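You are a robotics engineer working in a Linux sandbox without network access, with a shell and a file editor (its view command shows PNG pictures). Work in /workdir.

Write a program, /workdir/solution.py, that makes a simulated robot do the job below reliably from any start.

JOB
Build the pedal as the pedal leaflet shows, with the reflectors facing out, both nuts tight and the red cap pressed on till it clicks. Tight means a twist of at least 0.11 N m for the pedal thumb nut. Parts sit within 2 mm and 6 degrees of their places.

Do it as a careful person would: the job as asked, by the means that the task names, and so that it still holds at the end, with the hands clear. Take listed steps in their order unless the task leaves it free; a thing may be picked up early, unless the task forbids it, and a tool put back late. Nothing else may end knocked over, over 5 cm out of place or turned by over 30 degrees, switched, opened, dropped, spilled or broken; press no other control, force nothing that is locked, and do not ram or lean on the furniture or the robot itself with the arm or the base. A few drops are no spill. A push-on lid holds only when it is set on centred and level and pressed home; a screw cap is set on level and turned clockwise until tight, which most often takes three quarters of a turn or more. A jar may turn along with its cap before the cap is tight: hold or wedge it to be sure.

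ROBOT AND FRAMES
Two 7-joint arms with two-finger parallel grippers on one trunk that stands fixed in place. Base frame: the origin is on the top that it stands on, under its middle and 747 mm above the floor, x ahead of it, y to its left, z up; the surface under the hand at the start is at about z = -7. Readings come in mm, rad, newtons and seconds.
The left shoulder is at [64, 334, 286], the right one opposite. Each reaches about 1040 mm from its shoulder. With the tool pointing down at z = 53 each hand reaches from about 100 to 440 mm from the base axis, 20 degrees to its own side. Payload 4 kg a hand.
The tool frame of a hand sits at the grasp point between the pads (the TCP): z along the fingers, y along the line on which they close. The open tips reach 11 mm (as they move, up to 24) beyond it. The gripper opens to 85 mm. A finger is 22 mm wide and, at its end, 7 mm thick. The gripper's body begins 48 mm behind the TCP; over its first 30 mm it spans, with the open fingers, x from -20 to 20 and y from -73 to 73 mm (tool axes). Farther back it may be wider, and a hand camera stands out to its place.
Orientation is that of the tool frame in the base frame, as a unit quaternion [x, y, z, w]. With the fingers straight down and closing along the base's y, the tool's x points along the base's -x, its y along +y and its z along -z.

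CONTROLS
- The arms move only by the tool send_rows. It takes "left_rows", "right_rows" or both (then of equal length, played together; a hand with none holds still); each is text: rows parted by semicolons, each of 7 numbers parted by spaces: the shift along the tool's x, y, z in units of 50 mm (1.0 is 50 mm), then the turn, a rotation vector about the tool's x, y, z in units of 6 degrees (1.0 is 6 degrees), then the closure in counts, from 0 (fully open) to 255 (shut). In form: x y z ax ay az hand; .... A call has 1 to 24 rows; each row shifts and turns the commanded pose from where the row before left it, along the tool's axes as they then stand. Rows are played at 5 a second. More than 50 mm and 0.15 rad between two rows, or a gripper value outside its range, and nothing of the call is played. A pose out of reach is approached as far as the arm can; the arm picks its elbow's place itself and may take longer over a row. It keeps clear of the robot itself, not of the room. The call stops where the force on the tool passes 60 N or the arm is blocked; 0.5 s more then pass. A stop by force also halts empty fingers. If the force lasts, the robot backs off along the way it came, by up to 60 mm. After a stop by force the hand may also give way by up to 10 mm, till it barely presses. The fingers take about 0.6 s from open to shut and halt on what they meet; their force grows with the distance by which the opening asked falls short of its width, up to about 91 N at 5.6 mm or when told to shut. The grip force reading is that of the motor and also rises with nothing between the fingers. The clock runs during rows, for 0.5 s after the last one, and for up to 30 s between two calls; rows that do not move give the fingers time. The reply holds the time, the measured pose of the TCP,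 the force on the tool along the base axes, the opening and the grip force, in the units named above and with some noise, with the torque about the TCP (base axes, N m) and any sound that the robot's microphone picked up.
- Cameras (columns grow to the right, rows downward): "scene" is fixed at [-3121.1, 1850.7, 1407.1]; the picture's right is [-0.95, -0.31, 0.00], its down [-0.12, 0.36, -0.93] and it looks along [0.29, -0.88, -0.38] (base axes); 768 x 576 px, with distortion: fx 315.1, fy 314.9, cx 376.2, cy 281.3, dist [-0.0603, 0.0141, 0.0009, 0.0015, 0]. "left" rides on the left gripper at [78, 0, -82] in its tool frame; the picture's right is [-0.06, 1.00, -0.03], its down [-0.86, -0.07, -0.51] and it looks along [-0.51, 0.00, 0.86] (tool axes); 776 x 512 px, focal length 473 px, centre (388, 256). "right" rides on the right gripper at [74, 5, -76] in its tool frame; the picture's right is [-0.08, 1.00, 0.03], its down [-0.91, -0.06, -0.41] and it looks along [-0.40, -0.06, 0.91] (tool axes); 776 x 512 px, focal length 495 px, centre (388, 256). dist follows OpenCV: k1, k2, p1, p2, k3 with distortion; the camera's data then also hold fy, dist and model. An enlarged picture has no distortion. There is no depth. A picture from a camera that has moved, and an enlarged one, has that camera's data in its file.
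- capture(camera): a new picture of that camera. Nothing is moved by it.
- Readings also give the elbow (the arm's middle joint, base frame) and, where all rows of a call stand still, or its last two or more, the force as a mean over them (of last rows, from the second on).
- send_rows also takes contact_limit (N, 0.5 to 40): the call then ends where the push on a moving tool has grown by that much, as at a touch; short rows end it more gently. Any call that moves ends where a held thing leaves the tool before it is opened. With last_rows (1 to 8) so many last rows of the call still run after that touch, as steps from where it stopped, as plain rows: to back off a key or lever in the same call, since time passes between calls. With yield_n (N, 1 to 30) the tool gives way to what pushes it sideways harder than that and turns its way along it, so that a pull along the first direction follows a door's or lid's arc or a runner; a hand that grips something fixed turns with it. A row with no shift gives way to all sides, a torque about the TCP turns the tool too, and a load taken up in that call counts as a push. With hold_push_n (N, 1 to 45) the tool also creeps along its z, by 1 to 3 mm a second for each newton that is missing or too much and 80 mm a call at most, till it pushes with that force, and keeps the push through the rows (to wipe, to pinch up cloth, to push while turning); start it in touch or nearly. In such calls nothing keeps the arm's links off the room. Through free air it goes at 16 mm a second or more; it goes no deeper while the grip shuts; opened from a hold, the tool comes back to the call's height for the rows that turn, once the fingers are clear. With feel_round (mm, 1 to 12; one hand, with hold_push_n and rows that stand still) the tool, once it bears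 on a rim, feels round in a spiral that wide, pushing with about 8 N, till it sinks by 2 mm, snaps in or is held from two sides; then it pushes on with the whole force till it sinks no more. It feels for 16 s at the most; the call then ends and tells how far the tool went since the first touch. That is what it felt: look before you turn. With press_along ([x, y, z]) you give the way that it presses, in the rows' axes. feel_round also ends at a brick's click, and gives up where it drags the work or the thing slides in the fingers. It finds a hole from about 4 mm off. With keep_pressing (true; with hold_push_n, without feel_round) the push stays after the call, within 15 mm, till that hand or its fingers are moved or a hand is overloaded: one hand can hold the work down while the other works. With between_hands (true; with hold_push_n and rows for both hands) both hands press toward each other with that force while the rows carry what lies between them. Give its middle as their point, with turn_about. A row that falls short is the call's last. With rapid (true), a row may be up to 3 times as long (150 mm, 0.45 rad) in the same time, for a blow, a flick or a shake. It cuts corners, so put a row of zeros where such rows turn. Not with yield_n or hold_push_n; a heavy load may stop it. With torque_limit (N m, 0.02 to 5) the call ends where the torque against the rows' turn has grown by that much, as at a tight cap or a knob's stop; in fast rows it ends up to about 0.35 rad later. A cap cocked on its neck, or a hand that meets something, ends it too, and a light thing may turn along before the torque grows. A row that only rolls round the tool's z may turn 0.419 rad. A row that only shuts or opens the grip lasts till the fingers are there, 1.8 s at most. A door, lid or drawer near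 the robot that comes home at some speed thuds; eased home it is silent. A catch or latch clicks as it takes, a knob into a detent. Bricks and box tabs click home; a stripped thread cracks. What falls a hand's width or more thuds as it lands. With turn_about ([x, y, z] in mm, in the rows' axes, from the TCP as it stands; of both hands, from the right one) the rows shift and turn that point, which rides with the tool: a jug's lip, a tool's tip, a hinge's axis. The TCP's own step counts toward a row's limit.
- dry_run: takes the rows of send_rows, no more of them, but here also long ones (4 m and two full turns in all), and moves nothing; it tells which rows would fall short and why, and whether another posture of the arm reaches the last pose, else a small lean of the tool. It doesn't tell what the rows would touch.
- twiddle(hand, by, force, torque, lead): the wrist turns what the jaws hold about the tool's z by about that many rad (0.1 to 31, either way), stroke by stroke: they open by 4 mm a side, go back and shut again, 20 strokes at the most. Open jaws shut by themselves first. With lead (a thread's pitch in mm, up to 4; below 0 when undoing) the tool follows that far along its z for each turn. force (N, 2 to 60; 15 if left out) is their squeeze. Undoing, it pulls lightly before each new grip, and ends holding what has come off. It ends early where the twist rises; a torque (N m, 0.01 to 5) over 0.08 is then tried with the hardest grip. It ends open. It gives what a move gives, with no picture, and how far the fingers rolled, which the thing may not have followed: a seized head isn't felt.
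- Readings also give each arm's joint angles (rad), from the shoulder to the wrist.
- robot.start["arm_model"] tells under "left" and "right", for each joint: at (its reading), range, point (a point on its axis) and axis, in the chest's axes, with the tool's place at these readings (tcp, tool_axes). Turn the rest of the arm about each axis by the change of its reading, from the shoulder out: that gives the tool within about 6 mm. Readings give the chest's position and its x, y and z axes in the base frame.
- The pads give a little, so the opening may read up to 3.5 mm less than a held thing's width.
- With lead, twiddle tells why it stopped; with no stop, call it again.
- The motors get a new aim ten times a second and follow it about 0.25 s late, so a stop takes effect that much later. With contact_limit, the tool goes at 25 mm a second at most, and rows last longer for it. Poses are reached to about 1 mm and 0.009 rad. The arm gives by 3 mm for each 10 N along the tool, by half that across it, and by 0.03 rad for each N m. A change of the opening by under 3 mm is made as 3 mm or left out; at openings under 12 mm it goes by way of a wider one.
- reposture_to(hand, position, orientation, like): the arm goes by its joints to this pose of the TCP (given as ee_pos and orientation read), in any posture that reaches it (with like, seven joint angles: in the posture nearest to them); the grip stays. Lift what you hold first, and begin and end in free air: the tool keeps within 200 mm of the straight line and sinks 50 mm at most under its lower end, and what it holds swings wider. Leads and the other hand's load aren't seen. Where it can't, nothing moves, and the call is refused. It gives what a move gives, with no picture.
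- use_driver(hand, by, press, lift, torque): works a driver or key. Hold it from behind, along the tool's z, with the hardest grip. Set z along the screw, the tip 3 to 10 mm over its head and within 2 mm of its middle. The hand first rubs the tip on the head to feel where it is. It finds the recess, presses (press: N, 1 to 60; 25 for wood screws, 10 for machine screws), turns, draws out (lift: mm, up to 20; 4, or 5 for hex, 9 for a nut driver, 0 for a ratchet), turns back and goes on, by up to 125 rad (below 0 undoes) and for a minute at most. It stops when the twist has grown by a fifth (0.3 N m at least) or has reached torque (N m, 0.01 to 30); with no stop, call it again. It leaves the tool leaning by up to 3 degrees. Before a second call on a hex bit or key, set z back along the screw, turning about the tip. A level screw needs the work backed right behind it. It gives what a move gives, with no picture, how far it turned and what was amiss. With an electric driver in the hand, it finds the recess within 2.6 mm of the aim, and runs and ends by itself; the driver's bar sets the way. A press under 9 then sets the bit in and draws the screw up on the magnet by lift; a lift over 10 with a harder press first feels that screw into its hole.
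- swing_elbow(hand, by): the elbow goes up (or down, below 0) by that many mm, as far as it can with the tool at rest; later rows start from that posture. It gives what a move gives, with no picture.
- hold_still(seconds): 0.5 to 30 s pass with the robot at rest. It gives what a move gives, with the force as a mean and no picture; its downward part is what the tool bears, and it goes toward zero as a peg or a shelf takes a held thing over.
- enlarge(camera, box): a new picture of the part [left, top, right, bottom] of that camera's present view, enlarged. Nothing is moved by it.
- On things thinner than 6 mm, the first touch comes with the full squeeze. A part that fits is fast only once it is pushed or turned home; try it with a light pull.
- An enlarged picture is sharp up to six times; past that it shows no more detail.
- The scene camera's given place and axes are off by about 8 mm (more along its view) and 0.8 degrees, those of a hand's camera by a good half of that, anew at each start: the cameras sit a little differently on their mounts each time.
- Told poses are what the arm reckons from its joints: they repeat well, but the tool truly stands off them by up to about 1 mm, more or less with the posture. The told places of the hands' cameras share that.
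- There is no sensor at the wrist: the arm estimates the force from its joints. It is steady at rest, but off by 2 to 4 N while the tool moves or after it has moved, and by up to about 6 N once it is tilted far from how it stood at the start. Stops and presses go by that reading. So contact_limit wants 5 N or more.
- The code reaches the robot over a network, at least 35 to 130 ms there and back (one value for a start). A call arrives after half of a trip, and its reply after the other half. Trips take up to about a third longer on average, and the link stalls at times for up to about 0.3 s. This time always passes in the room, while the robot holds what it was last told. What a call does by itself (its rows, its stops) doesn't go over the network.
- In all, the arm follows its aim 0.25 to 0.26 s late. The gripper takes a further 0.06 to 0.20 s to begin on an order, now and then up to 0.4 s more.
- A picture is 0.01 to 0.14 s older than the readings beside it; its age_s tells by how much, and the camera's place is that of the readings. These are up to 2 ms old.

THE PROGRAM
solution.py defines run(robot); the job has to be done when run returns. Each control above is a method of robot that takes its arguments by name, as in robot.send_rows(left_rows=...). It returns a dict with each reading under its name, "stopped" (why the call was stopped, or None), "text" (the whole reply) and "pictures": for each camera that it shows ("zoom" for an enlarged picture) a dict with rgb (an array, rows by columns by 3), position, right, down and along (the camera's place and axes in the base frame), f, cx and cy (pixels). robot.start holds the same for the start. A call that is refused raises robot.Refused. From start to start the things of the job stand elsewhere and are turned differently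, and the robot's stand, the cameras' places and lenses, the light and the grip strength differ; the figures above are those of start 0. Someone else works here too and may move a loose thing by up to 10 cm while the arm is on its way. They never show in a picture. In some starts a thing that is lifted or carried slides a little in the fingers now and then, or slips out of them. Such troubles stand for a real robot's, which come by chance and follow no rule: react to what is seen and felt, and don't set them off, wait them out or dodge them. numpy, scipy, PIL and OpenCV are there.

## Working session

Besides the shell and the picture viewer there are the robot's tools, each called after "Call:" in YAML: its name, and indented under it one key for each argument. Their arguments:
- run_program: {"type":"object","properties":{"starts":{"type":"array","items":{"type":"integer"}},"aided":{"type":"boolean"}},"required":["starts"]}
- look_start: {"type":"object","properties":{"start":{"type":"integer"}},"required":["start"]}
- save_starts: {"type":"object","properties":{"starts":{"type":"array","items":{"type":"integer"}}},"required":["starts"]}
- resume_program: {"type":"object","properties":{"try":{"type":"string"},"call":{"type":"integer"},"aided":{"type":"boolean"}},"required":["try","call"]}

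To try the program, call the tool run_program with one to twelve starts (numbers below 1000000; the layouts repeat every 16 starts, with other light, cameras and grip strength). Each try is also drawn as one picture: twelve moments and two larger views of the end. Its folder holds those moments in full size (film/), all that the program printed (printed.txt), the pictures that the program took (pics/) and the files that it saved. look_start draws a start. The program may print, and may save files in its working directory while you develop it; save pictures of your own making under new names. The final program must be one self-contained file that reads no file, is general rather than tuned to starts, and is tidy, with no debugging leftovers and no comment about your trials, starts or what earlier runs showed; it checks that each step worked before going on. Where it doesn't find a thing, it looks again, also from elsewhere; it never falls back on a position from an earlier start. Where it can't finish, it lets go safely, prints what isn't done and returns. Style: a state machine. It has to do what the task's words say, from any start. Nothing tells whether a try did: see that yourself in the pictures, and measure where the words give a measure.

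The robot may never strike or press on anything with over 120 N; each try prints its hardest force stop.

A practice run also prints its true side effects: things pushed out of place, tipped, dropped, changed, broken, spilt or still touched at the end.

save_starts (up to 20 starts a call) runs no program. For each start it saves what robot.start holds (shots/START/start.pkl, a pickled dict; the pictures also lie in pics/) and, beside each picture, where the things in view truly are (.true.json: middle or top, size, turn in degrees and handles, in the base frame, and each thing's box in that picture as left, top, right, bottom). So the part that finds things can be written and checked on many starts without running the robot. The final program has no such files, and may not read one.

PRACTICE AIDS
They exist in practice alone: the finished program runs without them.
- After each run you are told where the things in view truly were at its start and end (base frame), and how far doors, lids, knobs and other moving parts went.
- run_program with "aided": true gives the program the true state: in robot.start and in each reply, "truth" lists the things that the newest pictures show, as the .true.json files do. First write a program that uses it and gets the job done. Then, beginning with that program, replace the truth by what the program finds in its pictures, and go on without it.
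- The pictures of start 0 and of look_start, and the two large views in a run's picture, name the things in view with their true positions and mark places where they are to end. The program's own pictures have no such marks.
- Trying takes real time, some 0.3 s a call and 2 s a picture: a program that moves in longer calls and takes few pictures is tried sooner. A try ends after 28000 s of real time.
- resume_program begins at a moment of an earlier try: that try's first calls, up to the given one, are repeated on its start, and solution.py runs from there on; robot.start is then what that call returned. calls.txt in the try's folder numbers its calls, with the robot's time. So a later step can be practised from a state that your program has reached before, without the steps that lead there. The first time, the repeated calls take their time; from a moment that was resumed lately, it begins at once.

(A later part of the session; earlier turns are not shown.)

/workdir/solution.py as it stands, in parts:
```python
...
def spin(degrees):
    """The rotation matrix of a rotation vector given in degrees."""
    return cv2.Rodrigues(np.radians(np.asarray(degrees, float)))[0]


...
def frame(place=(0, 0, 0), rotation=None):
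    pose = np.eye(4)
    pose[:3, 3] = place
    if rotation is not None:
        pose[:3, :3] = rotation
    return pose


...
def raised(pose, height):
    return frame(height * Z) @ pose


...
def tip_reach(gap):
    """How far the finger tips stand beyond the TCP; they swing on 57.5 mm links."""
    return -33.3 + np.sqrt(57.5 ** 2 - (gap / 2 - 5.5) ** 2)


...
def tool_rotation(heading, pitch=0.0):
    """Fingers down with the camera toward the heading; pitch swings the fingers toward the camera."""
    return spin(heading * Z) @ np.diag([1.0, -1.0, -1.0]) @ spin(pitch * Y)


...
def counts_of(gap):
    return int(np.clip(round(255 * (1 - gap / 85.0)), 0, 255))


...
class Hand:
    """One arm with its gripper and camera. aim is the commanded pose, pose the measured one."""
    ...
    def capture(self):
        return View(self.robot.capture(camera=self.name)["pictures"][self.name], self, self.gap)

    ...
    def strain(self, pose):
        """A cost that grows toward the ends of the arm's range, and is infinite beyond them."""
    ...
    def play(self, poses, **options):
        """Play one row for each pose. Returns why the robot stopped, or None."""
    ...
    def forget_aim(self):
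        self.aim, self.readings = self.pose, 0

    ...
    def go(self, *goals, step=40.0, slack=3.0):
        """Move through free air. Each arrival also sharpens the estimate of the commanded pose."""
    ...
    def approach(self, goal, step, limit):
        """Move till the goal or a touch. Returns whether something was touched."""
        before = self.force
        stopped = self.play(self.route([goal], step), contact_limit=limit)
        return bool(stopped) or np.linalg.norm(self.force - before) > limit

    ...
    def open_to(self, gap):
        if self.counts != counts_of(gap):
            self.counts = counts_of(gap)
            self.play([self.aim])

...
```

Call:
run_program:
  starts: [8004,8005,8006,8007,8008,8009,8010,8011,8012,8013,8014,8015]

```text
start 8004: the program ran to its end; ended at 1310 s after 426 calls; force stops 0; side effects: none; picture: runs/058_start8004/film.png
truly, at the start (base frame, mm): pedal leaflet middle [538.0, -325.0, 123.0], turned -88.0 degrees; cassette leaflet middle [586.0, 147.0, 123.0], turned -93.0 degrees; pedal board middle [263.0, -69.0, 7.0], turned -93.0 degrees; pedal spindle in its jig middle [209.0, -66.0, 63.0], turned -93.0 degrees
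truly, at the end (base frame, mm): pedal bearing middle [210.0, -66.0, 103.0], turned -117.0 degrees; pedal bearing middle [210.0, -66.0, 48.0], turned 10.0 degrees; pedal barrel middle [210.0, -66.0, 75.0], turned 43.0 degrees; rubber tread block middle [208.0, -95.0, 75.0], turned -93.0 degrees; pedal reflector middle [207.0, -103.0, 74.0], turned -93.0 degrees; rubber tread block middle [211.0, -37.0, 75.0], turned 87.0 degrees; pedal reflector middle [211.0, -28.0, 74.0], turned 87.0 degrees; pedal end plate middle [210.0, -65.0, 108.0], turned 87.0 degrees; pedal thumb nut middle [211.0, -39.0, 116.0], turned -105.0 degrees; pedal thumb nut middle [209.0, -93.0, 116.0], turned -51.0 degrees; dust cap middle [210.0, -66.0, 117.0], turned 57.0 degrees
The lower bearing is home.
The barrel is home.
The upper bearing is home.
The first tread block is home.
The second tread block is home.
The first reflector is home.
The second reflector is home.
The end plate is home.
The first thumb nut is home.
The second thumb nut is home.
The red cap is home.
The pedal is built.

start 8005: the program ran to its end; ended at 1094 s after 375 calls; force stops 0; side effects: none; picture: runs/058_start8005/film.png
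truly, at the start (base frame, mm): rubber tread block middle [380.0, 219.0, 34.0], turned 57.0 degrees; pedal leaflet middle [505.0, -293.0, 128.0], turned -92.0 degrees; cassette leaflet middle [598.0, 221.0, 128.0], turned -93.0 degrees; pedal board middle [272.0, 8.0, 6.0], turned -93.0 degrees; pedal spindle in its jig middle [221.0, 11.0, 60.0], turned -93.0 degrees
truly, at the end (base frame, mm): pedal bearing middle [221.0, 10.0, 99.0], turned 72.0 degrees; pedal bearing middle [221.0, 10.0, 46.0], turned 62.0 degrees; pedal barrel middle [221.0, 10.0, 73.0], turned 104.0 degrees; rubber tread block middle [219.0, -18.0, 73.0], turned -94.0 degrees; pedal reflector middle [219.0, -26.0, 72.0], turned 86.0 degrees; rubber tread block middle [223.0, 39.0, 73.0], turned 86.0 degrees; pedal reflector middle [223.0, 47.0, 72.0], turned 86.0 degrees; pedal end plate middle [221.0, 10.0, 104.0], turned 88.0 degrees; pedal thumb nut middle [220.0, -16.0, 112.0], turned -22.0 degrees; pedal thumb nut middle [223.0, 36.0, 112.0], turned 127.0 degrees; dust cap middle [221.0, 10.0, 113.0], turned 87.0 degrees
The lower bearing is home.
The barrel is home.
The upper bearing is home.
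The first tread block is home.
The second tread block is home.
The first reflector is home.
The second reflector is home.
The end plate is home.
The first thumb nut is home.
The second thumb nut is home.
The red cap is home.
The pedal is built.

start 8006: the program ran to its end; ended at 1049 s after 402 calls; force stops 0; side effects: none; picture: runs/058_start8006/film.png
truly, at the start (base frame, mm): rubber tread block middle [456.0, 158.0, 25.0], turned -167.0 degrees; pedal reflector middle [333.0, 178.0, 36.0], turned 72.0 degrees; pedal end plate middle [338.0, -238.0, 19.0], turned 76.0 degrees; pedal thumb nut middle [410.0, -213.0, 1.0], turned 60.0 degrees; dust cap middle [326.0, -374.0, 1.0], turned -134.0 degrees; pedal leaflet middle [545.0, -294.0, 133.0], turned -97.0 degrees; cassette leaflet middle [646.0, 187.0, 133.0], turned -97.0 degrees; pedal board middle [308.0, -6.0, 8.0], turned -97.0 degrees; pedal spindle in its jig middle [255.0, 0.0, 64.0], turned -97.0 degrees
truly, at the end (base frame, mm): pedal bearing middle [256.0, 0.0, 104.0], turned -130.0 degrees; pedal barrel middle [256.0, 0.0, 77.0], turned 59.0 degrees; rubber tread block middle [253.0, -29.0, 77.0], turned -97.0 degrees; pedal reflector middle [260.0, 38.0, 76.0], turned 84.0 degrees; rubber tread block middle [260.0, 29.0, 77.0], turned 84.0 degrees; pedal reflector middle [252.0, -38.0, 76.0], turned 83.0 degrees; pedal end plate middle [256.0, 0.0, 109.0], turned 83.0 degrees; pedal thumb nut middle [259.0, 27.0, 117.0], turned 140.0 degrees; pedal thumb nut middle [253.0, -27.0, 117.0], turned 134.0 degrees; dust cap middle [256.0, 0.0, 118.0], turned 41.0 degrees
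The lower bearing is home.
The barrel is home.
The upper bearing is home.
carry: the right arm was stopped on its way: stopped in row 6 (right hand): the held thing left the tool; the commanded pose is now the measured one
check: the first tread block is not on the jig
The first tread block is home.
The second tread block is home.
The first reflector is home.
The second reflector is home.
The end plate is home.
The first thumb nut is home.
The second thumb nut is home.
The red cap is home.
The pedal is built.

start 8007: the program ran to its end; ended at 991 s after 362 calls; force stops 0; side effects: none; picture: runs/058_start8007/film.png
truly, at the start (base frame, mm): pedal barrel middle [235.0, -81.0, 39.0], turned -139.0 degrees; rubber tread block middle [277.0, 414.0, 39.0], turned -136.0 degrees; pedal reflector middle [324.0, 465.0, 38.0], turned 87.0 degrees; rubber tread block middle [208.0, 386.0, 39.0], turned 40.0 degrees; pedal reflector middle [309.0, 404.0, 38.0], turned 69.0 degrees; pedal end plate middle [339.0, -17.0, 22.0], turned 96.0 degrees; pedal leaflet middle [535.0, -153.0, 125.0], turned -101.0 degrees; cassette leaflet middle [612.0, 417.0, 125.0], turned -93.0 degrees; pedal board middle [287.0, 203.0, 11.0], turned -93.0 degrees; pedal spindle in its jig middle [235.0, 205.0, 65.0], turned -93.0 degrees; bicycle bell middle [828.0, 153.0, 47.0], turned 3.0 degrees
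truly, at the end (base frame, mm): pedal bearing middle [236.0, 207.0, 104.0], turned 99.0 degrees; pedal bearing middle [236.0, 207.0, 51.0], turned 101.0 degrees; pedal barrel middle [236.0, 206.0, 78.0], turned -113.0 degrees; rubber tread block middle [237.0, 235.0, 78.0], turned 87.0 degrees; pedal reflector middle [238.0, 244.0, 77.0], turned -93.0 degrees; rubber tread block middle [234.0, 179.0, 78.0], turned -93.0 degrees; pedal end plate middle [236.0, 207.0, 109.0], turned 87.0 degrees; pedal thumb nut middle [235.0, 181.0, 117.0], turned 42.0 degrees; pedal thumb nut middle [237.0, 233.0, 117.0], turned 150.0 degrees; dust cap middle [236.0, 207.0, 118.0], turned -57.0 degrees
The lower bearing is home.
The barrel is home.
The upper bearing is home.
The first tread block is home.
The second tread block is home.
The first reflector is home.
The second reflector is home.
The end plate is home.
The first thumb nut is home.
The second thumb nut is home.
The red cap is home.
The pedal is built.

start 8008: the program ran to its end; ended at 1247 s after 413 calls; force stops 0; side effects: none; picture: runs/058_start8008/film.png
truly, at the start (base frame, mm): rubber tread block middle [323.0, 113.0, 35.0], turned 78.0 degrees; pedal leaflet middle [515.0, -352.0, 123.0], turned -83.0 degrees; cassette leaflet middle [583.0, 153.0, 123.0], turned -92.0 degrees; pedal board middle [260.0, -64.0, 7.0], turned -92.0 degrees; pedal spindle in its jig middle [209.0, -62.0, 61.0], turned -92.0 degrees; bicycle bell middle [775.0, -111.0, 43.0], turned 25.0 degrees
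truly, at the end (base frame, mm): pedal bearing middle [209.0, -62.0, 100.0], turned 120.0 degrees; pedal bearing middle [209.0, -62.0, 47.0], turned 68.0 degrees; pedal barrel middle [209.0, -62.0, 73.0], turned -127.0 degrees; rubber tread block middle [210.0, -34.0, 73.0], turned 88.0 degrees; pedal reflector middle [207.0, -98.0, 72.0], turned 87.0 degrees; rubber tread block middle [208.0, -90.0, 73.0], turned -93.0 degrees; pedal reflector middle [211.0, -26.0, 72.0], turned 88.0 degrees; pedal end plate middle [209.0, -63.0, 104.0], turned -93.0 degrees; pedal thumb nut middle [208.0, -88.0, 112.0], turned 107.0 degrees; pedal thumb nut middle [210.0, -36.0, 112.0], turned -11.0 degrees; dust cap middle [209.0, -62.0, 113.0], turned -139.0 degrees
The lower bearing is home.
The barrel is home.
The upper bearing is home.
The first tread block is home.
The second tread block is home.
The first reflector is home.
The second reflector is home.
The end plate is home.
The first thumb nut is home.
The second thumb nut is home.
The red cap is home.
The pedal is built.

start 8009: the program ran to its end; ended at 1247 s after 400 calls; force stops 0; side effects: none; picture: runs/058_start8009/film.png
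truly, at the start (base frame, mm): rubber tread block middle [379.0, -175.0, 25.0], turned 152.0 degrees; dust cap middle [362.0, -305.0, 1.0], turned 135.0 degrees; pedal leaflet middle [515.0, -321.0, 130.0], turned -97.0 degrees; cassette leaflet middle [586.0, 136.0, 130.0], turned -95.0 degrees; pedal board middle [253.0, -66.0, 7.0], turned -95.0 degrees; pedal spindle in its jig middle [201.0, -61.0, 62.0], turned -95.0 degrees
truly, at the end (base frame, mm): pedal bearing middle [201.0, -62.0, 48.0], turned -118.0 degrees; pedal bearing middle [201.0, -62.0, 103.0], turned -27.0 degrees; pedal barrel middle [201.0, -62.0, 75.0], turned 20.0 degrees; rubber tread block middle [199.0, -91.0, 75.0], turned -94.0 degrees; pedal reflector middle [205.0, -25.0, 74.0], turned 86.0 degrees; rubber tread block middle [204.0, -34.0, 75.0], turned 86.0 degrees; pedal reflector middle [198.0, -100.0, 74.0], turned 85.0 degrees; pedal end plate middle [202.0, -62.0, 107.0], turned -95.0 degrees; pedal thumb nut middle [204.0, -36.0, 115.0], turned -109.0 degrees; pedal thumb nut middle [199.0, -89.0, 115.0], turned -119.0 degrees; dust cap middle [201.0, -62.0, 116.0], turned 55.0 degrees
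The lower bearing is home.
The barrel is home.
The upper bearing is home.
The first tread block is home.
The second tread block is home.
The first reflector is home.
The second reflector is home.
The end plate is home.
pick: the thumb nut is no longer under the fingers
The first thumb nut is home.
The second thumb nut is home.
The red cap is home.
The pedal is built.

start 8010: the program ran to its end; ended at 1256 s after 460 calls; force stops 0; side effects: none; picture: runs/058_start8010/film.png
truly, at the start (base frame, mm): pedal thumb nut middle [438.0, -80.0, -2.0], turned 160.0 degrees; pedal leaflet middle [572.0, -254.0, 114.0], turned -94.0 degrees; cassette leaflet middle [595.0, 245.0, 114.0], turned -90.0 degrees; pedal board middle [280.0, 17.0, 4.0], turned -90.0 degrees; pedal spindle in its jig middle [226.0, 17.0, 62.0], turned -90.0 degrees
truly, at the end (base frame, mm): pedal barrel middle [220.0, 17.0, 75.0], turned -146.0 degrees; rubber tread block middle [212.0, -12.0, 75.0], turned -105.0 degrees; pedal reflector middle [210.0, -21.0, 74.0], turned 75.0 degrees; rubber tread block middle [228.0, 47.0, 75.0], turned 74.0 degrees; pedal reflector middle [231.0, 55.0, 74.0], turned 74.0 degrees; pedal end plate middle [220.0, 17.0, 109.0], turned 75.0 degrees; pedal thumb nut middle [227.0, 44.0, 117.0], turned -164.0 degrees; pedal thumb nut middle [212.0, -10.0, 117.0], turned 178.0 degrees; dust cap middle [220.0, 17.0, 118.0], turned 45.0 degrees
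The lower bearing is home.
The barrel is home.
The upper bearing is home.
The first tread block is home.
The second tread block is home.
The first reflector is home.
The second reflector is home.
The end plate is home.
The first thumb nut is home.
pick: the thumb nut is no longer under the fingers
inspect: no thumb nut is where one was thought to be
check: the jig was not where it had been
The second thumb nut is home.
The red cap is home.
The pedal is built.

start 8011: the program ran to its end; ended at 1055 s after 399 calls; force stops 0; side effects: none; picture: runs/058_start8011/film.png
truly, at the start (base frame, mm): rubber tread block middle [150.0, 317.0, 21.0], turned -172.0 degrees; rubber tread block middle [183.0, 216.0, 32.0], turned -112.0 degrees; pedal end plate middle [320.0, -151.0, 15.0], turned 90.0 degrees; cassette leaflet middle [588.0, 284.0, 119.0], turned -92.0 degrees; pedal leaflet middle [531.0, -237.0, 119.0], turned -96.0 degrees; bicycle bell middle [806.0, 196.0, 38.0], turned 38.0 degrees; pedal board middle [268.0, 63.0, 4.0], turned -92.0 degrees
truly, at the end (base frame, mm): pedal bearing middle [216.0, 63.0, 98.0], turned -121.0 degrees; pedal bearing middle [216.0, 63.0, 44.0], turned -109.0 degrees; pedal barrel middle [216.0, 63.0, 71.0], turned 0.0 degrees; rubber tread block middle [217.0, 92.0, 71.0], turned 87.0 degrees; pedal reflector middle [215.0, 26.0, 70.0], turned 86.0 degrees; rubber tread block middle [215.0, 35.0, 71.0], turned -92.0 degrees; pedal reflector middle [217.0, 100.0, 70.0], turned 86.0 degrees; pedal end plate middle [216.0, 63.0, 103.0], turned 88.0 degrees; pedal thumb nut middle [215.0, 37.0, 111.0], turned 28.0 degrees; pedal thumb nut middle [217.0, 90.0, 111.0], turned -75.0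 degrees; dust cap middle [216.0, 63.0, 111.0], turned -63.0 degrees
The lower bearing is home.
The barrel is home.
The upper bearing is home.
The first tread block is home.
pick: the right arm can't follow the planned way
The second tread block is home.
check: the first reflector stands 1.6 mm high
The first reflector is home.
The second reflector is home.
The end plate is home.
The first thumb nut is home.
The second thumb nut is home.
The red cap is home.
The pedal is built.

start 8012: the program ran to its end; ended at 1381 s after 507 calls; force stops 0; side effects: none; picture: runs/058_start8012/film.png
truly, at the start (base frame, mm): rubber tread block middle [153.0, 151.0, 40.0], turned 91.0 degrees; rubber tread block middle [99.0, 25.0, 28.0], turned 100.0 degrees; pedal leaflet middle [501.0, -310.0, 125.0], turned -90.0 degrees; cassette leaflet middle [565.0, 156.0, 125.0], turned -92.0 degrees; pedal board middle [241.0, -61.0, 11.0], turned -92.0 degrees; pedal spindle in its jig middle [188.0, -58.0, 66.0], turned -92.0 degrees; bicycle bell middle [774.0, -89.0, 46.0], turned 30.0 degrees
truly, at the end (base frame, mm): pedal bearing middle [188.0, -59.0, 107.0], turned -14.0 degrees; pedal barrel middle [188.0, -59.0, 79.0], turned -57.0 degrees; rubber tread block middle [187.0, -88.0, 79.0], turned -93.0 degrees; pedal reflector middle [187.0, -97.0, 78.0], turned -93.0 degrees; rubber tread block middle [190.0, -30.0, 79.0], turned 87.0 degrees; pedal reflector middle [191.0, -21.0, 78.0], turned -90.0 degrees; pedal end plate middle [189.0, -60.0, 112.0], turned 87.0 degrees; pedal thumb nut middle [190.0, -32.0, 120.0], turned -130.0 degrees; pedal thumb nut middle [187.0, -86.0, 120.0], turned -58.0 degrees; dust cap middle [189.0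, -59.0, 121.0], turned 45.0 degrees
The lower bearing is home.
The barrel is home.
check: the upper bearing stands 2.1 mm high
The upper bearing is home.
The first tread block is home.
carry: the left arm was stopped on its way: stopped in row 7 (left hand): the held thing left the tool; the commanded pose is now the measured one
check: the second tread block is not on the jig
The second tread block is home.
The first reflector is home.
The second reflector is home.
pick: the end plate slipped out as it was lifted
The end plate is home.
The first thumb nut is home.
The second thumb nut is home.
The red cap is home.
The pedal is built.

start 8013: the program ran to its end; ended at 1237 s after 384 calls; force stops 0; side effects: none; picture: runs/058_start8013/film.png
truly, at the start (base frame, mm): rubber tread block middle [294.0, 211.0, 36.0], turned -178.0 degrees; dust cap middle [331.0, -388.0, 1.0], turned 174.0 degrees; pedal leaflet middle [583.0, -236.0, 119.0], turned -92.0 degrees; bicycle bell middle [758.0, -18.0, 41.0], turned -41.0 degrees; cassette leaflet middle [569.0, 214.0, 119.0], turned -87.0 degrees; bicycle bell middle [758.0, 62.0, 41.0], turned -58.0 degrees; bicycle bell lever middle [775.0, 36.0, 42.0], turned to -0.0 degrees (shut 0.0, open 35.0); pedal board middle [266.0, -29.0, 7.0], turned -87.0 degrees; bicycle bell middle [890.0, -3.0, 41.0], turned -28.0 degrees; pedal spindle in its jig middle [213.0, -32.0, 63.0], turned -87.0 degrees; bicycle bell middle [891.0, 113.0, 41.0], turned 16.0 degrees
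truly, at the end (base frame, mm): pedal bearing middle [214.0, -32.0, 103.0], turned 78.0 degrees; pedal bearing middle [214.0, -32.0, 48.0], turned -109.0 degrees; pedal barrel middle [214.0, -32.0, 76.0], turned -23.0 degrees; rubber tread block middle [215.0, -60.0, 76.0], turned -87.0 degrees; pedal reflector middle [213.0, 6.0, 75.0], turned 91.0 degrees; rubber tread block middle [213.0, -2.0, 76.0], turned 91.0 degrees; pedal reflector middle [216.0, -69.0, 75.0], turned 93.0 degrees; pedal end plate middle [214.0, -31.0, 108.0], turned -88.0 degrees; pedal thumb nut middle [213.0, -4.0, 117.0], turned 117.0 degrees; pedal thumb nut middle [215.0, -59.0, 117.0], turned -110.0 degrees; dust cap middle [214.0, -31.0, 117.0], turned -5.0 degrees
truly, parts that move: bicycle bell lever turns from 0 (shut) to 35 (open) degrees: -0 at the start, -0 to -0 on the way, -0 at the end
The lower bearing is home.
The barrel is home.
The upper bearing is home.
The first tread block is home.
The second tread block is home.
The first reflector is home.
The second reflector is home.
The end plate is home.
The first thumb nut is home.
The second thumb nut is home.
The red cap is home.
The pedal is built.

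start 8014: the program ran to its end; ended at 1027 s after 364 calls; force stops 0; side effects: none; picture: runs/058_start8014/film.png
truly, at the start (base frame, mm): rubber tread block middle [396.0, 271.0, 34.0], turned -92.0 degrees; pedal reflector middle [337.0, 338.0, 33.0], turned 86.0 degrees; rubber tread block middle [351.0, 273.0, 34.0], turned 97.0 degrees; pedal reflector middle [325.0, 240.0, 33.0], turned -94.0 degrees; pedal end plate middle [332.0, -151.0, 17.0], turned -107.0 degrees; dust cap middle [412.0, -171.0, 0.0], turned -61.0 degrees; pedal leaflet middle [565.0, -219.0, 125.0], turned -101.0 degrees; cassette leaflet middle [619.0, 270.0, 125.0], turned -95.0 degrees; pedal board middle [288.0, 65.0, 6.0], turned -95.0 degrees; pedal spindle in its jig middle [237.0, 69.0, 60.0], turned -95.0 degrees
truly, at the end (base frame, mm): pedal bearing middle [238.0, 68.0, 99.0], turned -106.0 degrees; pedal bearing middle [238.0, 68.0, 46.0], turned -124.0 degrees; pedal barrel middle [238.0, 68.0, 73.0], turned 32.0 degrees; rubber tread block middle [240.0, 96.0, 73.0], turned 84.0 degrees; pedal reflector middle [235.0, 31.0, 72.0], turned -94.0 degrees; rubber tread block middle [236.0, 40.0, 73.0], turned -94.0 degrees; pedal reflector middle [241.0, 105.0, 72.0], turned -96.0 degrees; pedal end plate middle [238.0, 68.0, 104.0], turned -95.0 degrees; pedal thumb nut middle [240.0, 94.0, 112.0], turned -162.0 degrees; pedal thumb nut middle [236.0, 42.0, 112.0], turned 164.0 degrees; dust cap middle [238.0, 68.0, 112.0], turned -95.0 degrees
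The lower bearing is home.
The barrel is home.
The upper bearing is home.
The first tread block is home.
The second tread block is home.
The first reflector is home.
The second reflector is home.
The end plate is home.
The first thumb nut is home.
The second thumb nut is home.
The red cap is home.
The pedal is built.

start 8015: the program ran to its end; ended at 1307 s after 529 calls; force stops 0; side effects: none; picture: runs/058_start8015/film.png
truly, at the start (base frame, mm): rubber tread block middle [362.0, -40.0, 41.0], turned 91.0 degrees; pedal reflector middle [304.0, 30.0, 40.0], turned 96.0 degrees; pedal end plate middle [317.0, -437.0, 23.0], turned -65.0 degrees; pedal thumb nut middle [377.0, -426.0, 6.0], turned 156.0 degrees; pedal leaflet middle [532.0, -517.0, 136.0], turned -94.0 degrees; cassette leaflet middle [581.0, 4.0, 136.0], turned -91.0 degrees; pedal board middle [264.0, -221.0, 12.0], turned -91.0 degrees; pedal spindle in its jig middle [211.0, -220.0, 67.0], turned -91.0 degrees
truly, at the end (base frame, mm): pedal bearing middle [215.0, -217.0, 52.0], turned 153.0 degrees; pedal bearing middle [215.0, -217.0, 107.0], turned -136.0 degrees; pedal barrel middle [215.0, -217.0, 80.0], turned 10.0 degrees; rubber tread block middle [214.0, -189.0, 80.0], turned 92.0 degrees; pedal reflector middle [218.0, -256.0, 79.0], turned 94.0 degrees; rubber tread block middle [217.0, -247.0, 80.0], turned -86.0 degrees; pedal reflector middle [213.0, -180.0, 79.0], turned 92.0 degrees; pedal end plate middle [215.0, -217.0, 112.0], turned 93.0 degrees; pedal thumb nut middle [216.0, -244.0, 120.0], turned 131.0 degrees; pedal thumb nut middle [213.0, -191.0, 120.0], turned -178.0 degrees; dust cap middle [215.0, -218.0, 120.0],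 turned 126.0 degrees
pick: the left arm fell short of its aim
The lower bearing is home.
carry: the right arm was stopped on its way: stopped in row 6 (right hand): the held thing left the tool; the commanded pose is now the measured one
check: the barrel is not on the jig
The barrel is home.
The upper bearing is home.
The first tread block is home.
The second tread block is home.
The first reflector is home.
The second reflector is home.
The end plate is home.
The first thumb nut is home.
tighten: the fingers met something beside the nut
check: the second thumb nut stands 0.9 mm high
The second thumb nut is home.
The red cap is home.
The pedal is built.
```

```bash
cd /workdir && ls runs/058_start8010 && ls runs/058_start8010/pics | tail -4 && grep -n -i "twiddle" runs/058_start8010/calls.txt | cut -c1-220 && echo && grep -n -i "twiddle" runs/058_start8015/calls.txt | cut -c1-220
python3 - <<'E'
import cv2,glob,numpy as np
ims=[]
for s in range(8004,8016):
    f=sorted(glob.glob(f'runs/058_start{s}/pics/*.png')+glob.glob(f'runs/058_start{s}/pics/*.jpg'))
    im=cv2.imread(f[-1]); h,w=im.shape[:2]; k=min(400/w,360/h)
    im=cv2.resize(im,(int(w*k),int(h*k)),interpolation=cv2.INTER_AREA)
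    c=np.zeros((360,400,3),np.uint8); c[:im.shape[0],:im.shape[1]]=im
    cv2.putText(c,str(s),(5,20),0,0.7,(0,255,255),2); ims.append(c); print(f[-1],len(f))
cv2.imwrite('v/end058.png',np.vstack([np.hstack(ims[i:i+4]) for i in (0,4,8)]))
E
```

```text
calls.txt
film
film.png
pics
printed.txt
solution.py
486_zoom.json
486_zoom.png
504_zoom.json
504_zoom.png
310:310 629.6 s twiddle
312:312 692.5 s twiddle
314:314 776.6 s twiddle
316:316 783.8 s twiddle
318:318 796.6 s twiddle
320:320 809.8 s twiddle
394:394 990.4 s twiddle
396:396 1058.9 s twiddle
398:398 1124.6 s twiddle
400:400 1131.3 s twiddle
402:402 1137.7 s twiddle
404:404 1144.3 s twiddle
406:406 1150.6 s twiddle
408:408 1157.0 s twiddle
410:410 1169.0 s twiddle
412:412 1181.0 s twiddle

397:397 782.0 s twiddle
399:399 846.0 s twiddle
401:401 851.8 s twiddle
403:403 858.1 s twiddle
405:405 864.5 s twiddle
407:407 870.9 s twiddle
409:409 877.0 s twiddle
411:411 883.4 s twiddle
413:413 889.8 s twiddle
415:415 895.9 s twiddle
417:417 908.5 s twiddle
419:419 914.7 s twiddle
421:421 921.1 s twiddle
423:423 927.5 s twiddle
425:425 933.9 s twiddle
427:427 940.0 s twiddle
429:429 946.3 s twiddle
431:431 952.7 s twiddle
433:433 959.1 s twiddle
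435:435 975.0 s twiddle
437:437 986.7 s twiddle
439:439 999.0 s twiddle
471:471 1109.1 s twiddle
482:482 1195.1 s twiddle
485:485 1212.4 s twiddle
487:487 1218.4 s twiddle
489:489 1224.8 s twiddle
491:491 1237.3 s twiddle
493:493 1250.2 s twiddle
runs/058_start8004/pics/473_zoom.png 77
runs/058_start8005/pics/418_zoom.png 67
runs/058_start8006/pics/447_zoom.png 84
runs/058_start8007/pics/406_zoom.png 67
runs/058_start8008/pics/460_zoom.png 67
runs/058_start8009/pics/447_zoom.png 71
runs/058_start8010/pics/504_zoom.png 92
runs/058_start8011/pics/444_zoom.png 70
runs/058_start8012/pics/558_zoom.png 91
runs/058_start8013/pics/431_zoom.png 67
runs/058_start8014/pics/405_zoom.png 67
runs/058_start8015/pics/578_zoom.png 86
```

View /workdir/v/end058.png

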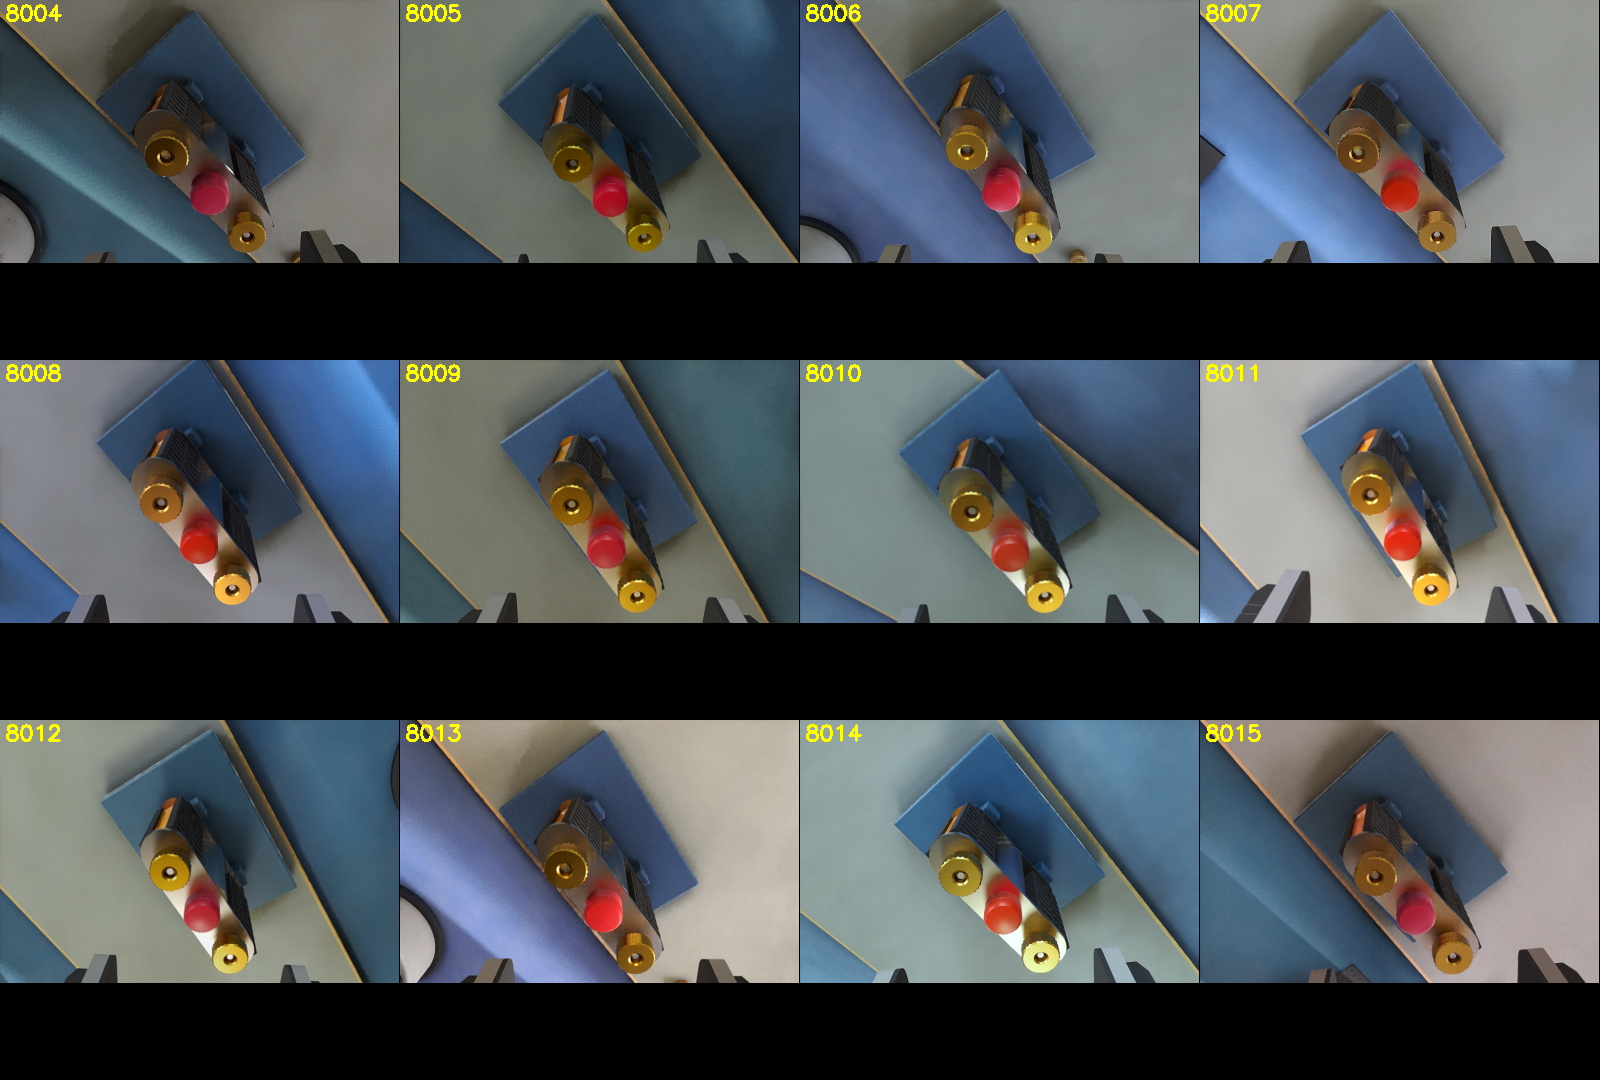

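```bash
cd /workdir && cp solution.py solution_058.py && rm -rf src_058 && cp -r src src_058 && cat src/d_hand.py && cat mk.py && tail -3 runs/058_start8010/calls.txt runs/058_start8015/calls.txt 2>/dev/null; tail -n 3 runs/058_start8010/calls.txt; tail -n 3 runs/058_start8015/calls.txt; ls *.py
```

```text
# --------------------------------------------------------------------------- the arms

WRIST_BACK, UPPER_ARM, FOREARM = 309.5, 420.8, 314.4
GIVE = 0.4  # mm for each N
SAFE_HEIGHT = 330.0


def tool_rotation(heading, pitch=0.0):
    """Fingers down with the camera toward the heading; pitch swings the fingers toward the camera."""
    return spin(heading * Z) @ np.diag([1.0, -1.0, -1.0]) @ spin(pitch * Y)


def heading_of(pose):
    return bearing_of(np.cross(Z, pose[:3, 1]))


def counts_of(gap):
    return int(np.clip(round(255 * (1 - gap / 85.0)), 0, 255))


class Trouble(Exception):
    """A step did not go as planned."""


class Hand:
    """One arm with its gripper and camera. aim is the commanded pose, pose the measured one."""

    def __init__(self, robot, name):
        self.robot, self.name = robot, name
        self.side = 1 if name == "left" else -1
        start = robot.start
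        foot, shoulder = np.array(start["arm_model"][name]["point"][:2]) + start["chest position"]
        self.shoulder = np.array([foot[0], foot[1], shoulder[2]])
        self.clicked = False
        self.read(start)
        self.aim, self.readings = self.pose, 1
        self.counts = counts_of(self.gap)
        self.told_mount = inv(self.pose) @ camera_pose(start["pictures"][name])
        self.focal = float(start["pictures"][name]["f"])
        self.picture_size = np.array(np.shape(start["pictures"][name]["rgb"])[1::-1], float)
        self.correction, self.white = np.eye(4), np.full(3, 130.0)
        self.parking = self.resting(self.side * 75)
        self.barred = []

    # ---- readings

    def read(self, reply):
        self.reply = reply
        rotation = Rotation.from_quat(reply[self.name + "_orientation"]).as_matrix()
        self.pose = frame(reply[self.name + "_ee_pos"], rotation)
        self.force = np.array(reply[self.name + "_wrist_force"], float)
        self.gap = float(reply[self.name + "_finger_gap"])
        self.squeeze = float(reply[self.name + "_gripper_force"])
        self.joints = np.array(reply[self.name + "_joint angles"], float)
        self.clicked |= any(sound in str(reply.get("heard")) for sound in ("snap", "click"))
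        return reply

    @property
    def mount(self):
        return self.told_mount @ self.correction

    def capture(self):
        return View(self.robot.capture(camera=self.name)["pictures"][self.name], self, self.gap)

    def pixels(self, pose, points):
        """Where points of the base frame would lie in the picture from a tool pose."""
        seen = carry(inv(pose @ self.mount), points)
        return self.picture_size / 2 + self.focal * seen[..., :2] / np.maximum(seen[..., 2:], 1)

    def zoom(self, points):
        """An enlarged picture that holds these points of the base frame."""
        size = self.picture_size
        pixels = np.clip(self.pixels(self.pose, points), 0, size)
        span = size * np.clip(np.max((np.ptp(pixels, axis=0) + 24) / size), 1 / 5, 1)
        corner = np.clip((pixels.min(0) + pixels.max(0) - span) / 2, 0, size - span)
        box = [int(v) for v in (*corner, *(corner + span))]
        return View(self.robot.enlarge(camera=self.name, box=box)["pictures"]["zoom"], self, self.gap)

    # ---- kinematics

    def wrist(self, pose):
        """Where the wrist is from the shoulder."""
        return pose[:3, 3] - WRIST_BACK * pose[:3, 2] - self.shoulder

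    def resting(self, bearing):
        """A high pose where the upper arm stands upright, so that the shoulder unwinds without swinging the hand."""
        return frame(self.shoulder * [1, 1, 0] + spin(bearing * Z) @ [315, 0, SAFE_HEIGHT], tool_rotation(bearing))

    def posture(self, pose):
        """The joint angles for a tool pose, with the elbow up."""
        reach = self.wrist(pose)
        length, outward = np.linalg.norm(reach), unit(reach * [1, 1, 0])
        hinge = np.array([-outward[1], outward[0], 0])
        bend = np.arccos(np.clip((length ** 2 - UPPER_ARM ** 2 - FOREARM ** 2) / (2 * UPPER_ARM * FOREARM), -1, 1))
        lean = np.arccos(reach[2] / length) - np.arctan2(FOREARM * np.sin(bend), UPPER_ARM + FOREARM * np.cos(bend))
        forearm = np.sin(lean + bend) * outward + np.cos(lean + bend) * Z
        inward = np.cos(lean + bend) * outward - np.sin(lean + bend) * Z
        fingers = pose[:3, 2]
        return np.array([-self.side * np.arctan2(outward[1], outward[0]), lean, 0.0, bend,
                         self.side * np.arctan2(fingers @ hinge, fingers @ inward),
                         np.arccos(np.clip(fingers @ forearm, -1, 1)),
                         -self.side * np.arctan2(forearm @ pose[:3, 1], forearm @ pose[:3, 0])])

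    def strain(self, pose):
        """A cost that grows toward the ends of the arm's range, and is infinite beyond them."""
        length, angles = np.linalg.norm(self.wrist(pose)), np.degrees(self.posture(pose))
        swivel, _, _, _, twist, bend, roll = np.abs(angles)
        if not 252 < length < 718 or swivel > 150 or twist > 120 or not 8 < bend < 112 or roll > 162:
            return np.inf
        refusals = sum(np.linalg.norm((pose - old)[:2, 3]) < 40 and np.linalg.norm((pose - old)[:3, :3]) < 0.6
                       for old in self.barred)
        to_other_arm = np.linalg.norm((carry(pose, -100 * Z) - self.shoulder * [1, -1, 1])[:2])
        return (8 * ramp(length, 280, 252) + 10 * ramp(length, 640, 718) + 150 * ramp(angles[0], 88, 118)
                + 8 * ramp(twist, 60, 120) + 8 * ramp(bend, 30, 8) + 8 * ramp(bend, 95, 112)
                + 10 * ramp(roll, 110, 162) + roll / 60 + 20 * ramp(to_other_arm, 130, 100) + 200 * refusals)

    def wound_heading(self, pose, roll=0.0):
        """The tool's heading, counted so that the wrist's last joint is nearest to that angle."""
        middle = bearing_of(self.wrist(pose)) - self.side * np.degrees(roll)
        return middle + wrap(heading_of(pose) - middle)

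    def route(self, goals, step):
        """Poses from the aim through the goals, one for each row. The wrist never winds through its stop."""
        poses, start, heading = [], self.aim, self.wound_heading(self.aim, self.joints[6])
        for goal in goals:
            sweep = wrap(heading_of(goal) - heading)
            if abs(sweep) > 10:
                sweep = self.wound_heading(goal) - heading
            lean = tool_rotation(heading).T @ start[:3, :3]
            swing = unspin(lean.T @ tool_rotation(heading + sweep).T @ goal[:3, :3])
            shift = goal[:3, 3] - start[:3, 3]
            count = np.ceil(max(np.linalg.norm(shift) / step, (np.linalg.norm(swing) + abs(sweep)) / 8, 1e-6))
            poses += [frame(start[:3, 3] + t * shift, tool_rotation(heading + t * sweep) @ lean @ spin(t * swing))
                      for t in np.arange(1, count + 1) / count]
            start, heading = goal, heading + sweep
        return poses

    # ---- motion

    def rows(self, poses):
        rows, last = [], self.aim
        for pose in poses:
            change = inv(last) @ pose
            numbers = [*(change[:3, 3] / 50), *(unspin(change[:3, :3]) / 6)]
            rows.append(" ".join(f"{v:.6f}" for v in numbers) + f" {self.counts}")
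            last = pose
        return {self.name + "_rows": "; ".join(rows)}

    def play(self, poses, **options):
        """Play one row for each pose. Returns why the robot stopped, or None."""
        for first in range(0, len(poses), 24):
            batch = poses[first:first + 24]
            reply = self.read(self.robot.send_rows(**self.rows(batch), **options))
            self.aim = batch[-1]
            if reply["stopped"] or "hold_push_n" in options:
                self.forget_aim()
            if reply["stopped"]:
                return reply["stopped"]
        return None

    def forget_aim(self):
        self.aim, self.readings = self.pose, 0

    def miss(self, goal):
        """How far the tool stands from a pose, in mm, with 1 mm for each degree."""
        change = inv(goal) @ self.pose
        return np.linalg.norm(change[:3, 3]) + np.linalg.norm(unspin(change[:3, :3]))

    def go(self, *goals, step=40.0, slack=3.0):
        """Move through free air. Each arrival also sharpens the estimate of the commanded pose."""
        stopped = self.play(self.route(goals, step) + [goals[-1]])
        if stopped and "left the tool" in stopped and len(goals) == 1:
            stopped = self.play(self.route(goals, step) + [goals[-1]])
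        if stopped:
            raise Trouble(f"the {self.name} arm was stopped on its way: {stopped}")
        for corrections_left in (2, 1, 0):
            miss, change = self.miss(goals[-1]), inv(self.aim) @ self.pose
            self.readings = min(self.readings + 1, 4) if miss < 3 else 1
            self.aim = self.aim @ frame(change[:3, 3] / self.readings, spin(unspin(change[:3, :3]) / self.readings))
            if not (corrections_left and 3 <= miss <= 25):
                break
            self.play(self.route(goals[-1:], 10.0) + [goals[-1]])
        if miss > slack:
            raise Trouble(f"the {self.name} arm fell short of its aim")

    def can_follow(self, goals):
        poses = self.route(goals, 200.0)
        keep = np.unique(np.linspace(0, len(poses) - 1, 24).round().astype(int))
        return "every row is in reach" in self.robot.dry_run(**self.rows([poses[i] for i in keep]))["text"]

    def approach(self, goal, step, limit):
        """Move till the goal or a touch. Returns whether something was touched."""
        before = self.force
        stopped = self.play(self.route([goal], step), contact_limit=limit)
        return bool(stopped) or np.linalg.norm(self.force - before) > limit

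    def push_down(self, force, seconds, **options):
        """Press straight down where the tool stands, then ease off by as much as the arm has given."""
        down = [float(v) for v in -self.aim[2, :3]]
        if not self.play([self.aim] * round(5 * seconds), hold_push_n=force, press_along=down, **options):
            self.aim = raised(self.pose, -GIVE * np.clip(self.force[2], 0, force))
            self.play([self.pose] * 2)
            self.forget_aim()

    def open_to(self, gap):
        if self.counts != counts_of(gap):
            self.counts = counts_of(gap)
            self.play([self.aim])

    def grips(self, width):
        return self.squeeze > 8 and width - 3.3 < self.gap < width + 2.5

    def twiddle(self, **options):
        """Turn what stands between the fingers. Returns whether it resisted with the torque asked for."""
        reply = self.read(self.robot.twiddle(hand=self.name, **options))
        self.counts = counts_of(self.gap)
        self.forget_aim()
        return "torque asked" in (reply["stopped"] or "")

    def is_twisted(self):
        return abs(self.joints[0]) > 2.75 or abs(self.joints[2]) > 2.95 or abs(self.joints[4]) > 2.2

    def straighten(self):
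        """Take up the plain elbow-up posture where the tool stands, if the arm finds a way to it."""
        pose = self.aim
        for _ in range(3):
            with contextlib.suppress(self.robot.Refused):
                self.read(self.robot.reposture_to(
                    hand=self.name, position=pose[:3, 3].tolist(), like=self.posture(pose).tolist(),
                    orientation=Rotation.from_matrix(pose[:3, :3]).as_quat().tolist()))
                break
            with contextlib.suppress(self.robot.Refused):
                self.read(self.robot.swing_elbow(hand=self.name, by=100))
        self.forget_aim()
# mk.py [final] | mk.py RUN CALL [exp.py]
import sys,glob,pickle,base64,zlib
s=''.join(open(f).read() for f in sorted(glob.glob('src/*.py')))
a=sys.argv[1:]
if a!=['final']:
    s+=open('devtail.py').read()+open('devjob.py').read()
    if len(a)>=2:
        st=[x for x in pickle.load(open(f'runs/{a[0]}/states.pkl','rb')) if x[0]==int(a[1])][0]; print('resume in',st[2])
        s+='RESUME=%r\n'%base64.b64encode(zlib.compress(pickle.dumps(st[2:])))
    if len(a) in (1,3): s+=open(a[-1]).read()
compile(s,'solution.py','exec'); open('solution.py','w').write(s)
458 1249.7 s send_rows
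459 1250.7 s send_rows
460 1255.9 s reposture_to
527 1302.5 s enlarge
528 1302.9 s dry_run
529 1307.3 s send_rows
dev.py
devjob.py
devtail.py
dv.py
e1.py
e2.py
e25.py
e26.py
e3.py
ed.py
exp1.py
exp10.py
exp2.py
exp3.py
exp4.py
exp5.py
exp6.py
exp7.py
exp8.py
exp9.py
leaf.py
lg.py
lib0.py
mk.py
mont.py
mv.py
plot.py
solution.py
solution_042.py
solution_058.py
st1.py
st2.py
stress.py
t1.py
t10.py
t11.py
t12.py
t13.py
t14.py
t15.py
t16.py
t17.py
t18.py
t19.py
t2.py
t20.py
t21.py
t22.py
t22b.py
t23.py
t24.py
t25.py
t26.py
t27.py
t3.py
t4.py
t5.py
t6.py
t7.py
t8.py
t9.py
tr.py
tw.py
```

```bash
cd /workdir && cat > exp_undo.py <<'E'


def run(robot):
    table = {1255: ([[227, 44, 117], [212, -10, 117]], 75), 1307: ([[216, -244, 120], [213, -191, 120]], 93)}
    nuts, along = table[min(table, key=lambda t: abs(t - robot.start["time_s"]))]
    hands = [Hand(robot, "right"), Hand(robot, "left")] if "left" in robot.start["pictures"] and "right" in robot.start["pictures"] else None
    if hands is None:
        for n in ("left", "right"):
            robot.start["pictures"][n] = robot.capture(camera=n)["pictures"][n]
        hands = [Hand(robot, "right"), Hand(robot, "left")]
    hand = hands[0]
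    for nut in nuts:
        poses = [frame(np.array(nut, float) + (tip_reach(20) - 2) * Z, tool_rotation(along + h)) for h in (0, 180)]
        grip = min(poses, key=hand.strain)
        hand.counts = counts_of(34)
        hand.go(raised(grip, 150))
        hand.go(raised(grip, 25))
        print("touch", hand.approach(grip, 4, 8), "strain", hand.strain(grip))
        hand.open_to(12)
        hand.play([hand.aim] * 5, yield_n=1)
        hand.forget_aim()
        hand.play([hand.aim] * 3)
        print("gap", hand.gap, "squeeze", hand.squeeze, "force", hand.force, "torque", hand.reply[hand.name + "_ft_torque"])
        out = []
        for i in range(24):
            hand.play([hand.aim @ frame(np.zeros(3), spin(-(0.5 if i < 10 else 3) * Z))])
            out.append(round(float(hand.reply[hand.name + "_ft_torque"][2]), 3))
        print("undo", out)
        hand.open_to(34)
        hand.go(raised(hand.aim, 150))
    hand.capture()
E
cat src/*.py exp_undo.py > solution.py
```

```text
(no output)
```

Call:
resume_program:
  try: "058_start8010"
  call: 460

```text
start 8010: the program ran to its end; ended at 1322 s after 67 calls; force stops 0; side effects: none; picture: runs/059_start8010/film.png
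truly, at the start (base frame, mm): pedal thumb nut middle [438.0, -80.0, -2.0], turned 160.0 degrees; pedal leaflet middle [572.0, -254.0, 114.0], turned -94.0 degrees; cassette leaflet middle [595.0, 245.0, 114.0], turned -90.0 degrees; pedal board middle [280.0, 17.0, 4.0], turned -90.0 degrees; pedal spindle in its jig middle [226.0, 17.0, 62.0], turned -90.0 degrees
truly, at the end (base frame, mm): pedal barrel middle [232.0, 17.0, 75.0], turned -121.0 degrees; rubber tread block middle [237.0, -13.0, 75.0], turned -80.0 degrees; rubber tread block middle [226.0, 47.0, 75.0], turned 99.0 degrees; pedal end plate middle [232.0, 16.0, 109.0], turned 100.0 degrees; pedal thumb nut middle [227.0, 44.0, 117.0], turned -129.0 degrees; pedal thumb nut middle [236.0, -11.0, 117.0], turned -156.0 degrees; dust cap middle [232.0, 17.0, 118.0], turned 70.0 degrees; pedal spindle in its jig middle [232.0, 17.0, 62.0], turned -80.0 degrees; pedal board middle [281.0, 16.0, 4.0], turned -90.0 degrees
touch False strain 0.15112693534326574
gap 18.4 squeeze 50.5 force [-5.7 -0.4 -1.8] torque [-0.35, -0.23, 0.07]
undo [-0.15, 0.09, -0.26, -0.26, -0.27, -0.07, -0.17, -0.1, -0.16, -0.18, -0.43, -0.4, -0.23, -0.23, -0.18, -0.18, -0.57, -0.45, -0.42, -0.44, -0.62, -0.48, -0.54, -0.44]
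touch True strain 0.17357765111078197
gap 11.6 squeeze 0.1 force [-1.8 -0.3  0.2] torque [-0.17, -0.06, -0.17]
undo [-0.18, -0.19, -0.18, -0.17, -0.16, -0.18, -0.18, -0.21, -0.21, -0.19, -0.06, -0.08, -0.01, -0.06, -0.02, -0.13, -0.05, -0.03, -0.21, -0.05, -0.06, 0.03, -0.15, -0.28]
```

Call:
resume_program:
  try: "058_start8015"
  call: 529

```text
start 8015: the program ran to its end; ended at 1374 s after 67 calls; force stops 0; side effects: none; picture: runs/060_start8015/film.png
truly, at the start (base frame, mm): rubber tread block middle [362.0, -40.0, 41.0], turned 91.0 degrees; pedal reflector middle [304.0, 30.0, 40.0], turned 96.0 degrees; pedal end plate middle [317.0, -437.0, 23.0], turned -65.0 degrees; pedal thumb nut middle [377.0, -426.0, 6.0], turned 156.0 degrees; pedal leaflet middle [532.0, -517.0, 136.0], turned -94.0 degrees; cassette leaflet middle [581.0, 4.0, 136.0], turned -91.0 degrees; pedal board middle [264.0, -221.0, 12.0], turned -91.0 degrees; pedal spindle in its jig middle [211.0, -220.0, 67.0], turned -91.0 degrees
truly, at the end (base frame, mm): pedal barrel middle [218.0, -215.0, 80.0], turned 21.0 degrees; rubber tread block middle [211.0, -187.0, 80.0], turned 103.0 degrees; rubber tread block middle [225.0, -244.0, 80.0], turned -76.0 degrees; pedal reflector middle [209.0, -178.0, 79.0], turned 103.0 degrees; pedal end plate middle [218.0, -215.0, 112.0], turned 104.0 degrees; pedal thumb nut middle [224.0, -241.0, 120.0], turned -175.0 degrees; pedal thumb nut middle [211.0, -190.0, 120.0], turned -134.0 degrees; dust cap middle [218.0, -216.0, 120.0], turned 133.0 degrees; pedal spindle in its jig middle [218.0, -216.0, 67.0], turned -76.0 degrees; pedal board middle [264.0, -221.0, 12.0], turned -91.0 degrees
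touch False strain inf
gap 17.9 squeeze 41.0 force [-0.7 -2.2  0.9] torque [0.27, -0.29, 0.06]
undo [0.15, 0.06, 0.11, 0.08, 0.03, 0.06, 0.17, 0.08, 0.05, 0.06, 0.19, 0.03, -0.02, 0.08, 0.0, 0.09, -0.02, 0.09, 0.06, 0.1, 0.01, -0.03, 0.02, -0.01]
touch False strain 5.1471333673895066
gap 17.9 squeeze 47.7 force [-2.2 -0.1  0.5] torque [0.02, -0.43, 0.02]
undo [0.05, -0.16, -0.04, 0.02, -0.17, -0.2, -0.08, 0.06, -0.11, -0.09, 0.03, -0.17, -0.03, -0.2, -0.2, 0.01, 0.07, 0.09, -0.01, -0.36, -0.58, -0.59, -0.23, -0.4]
```

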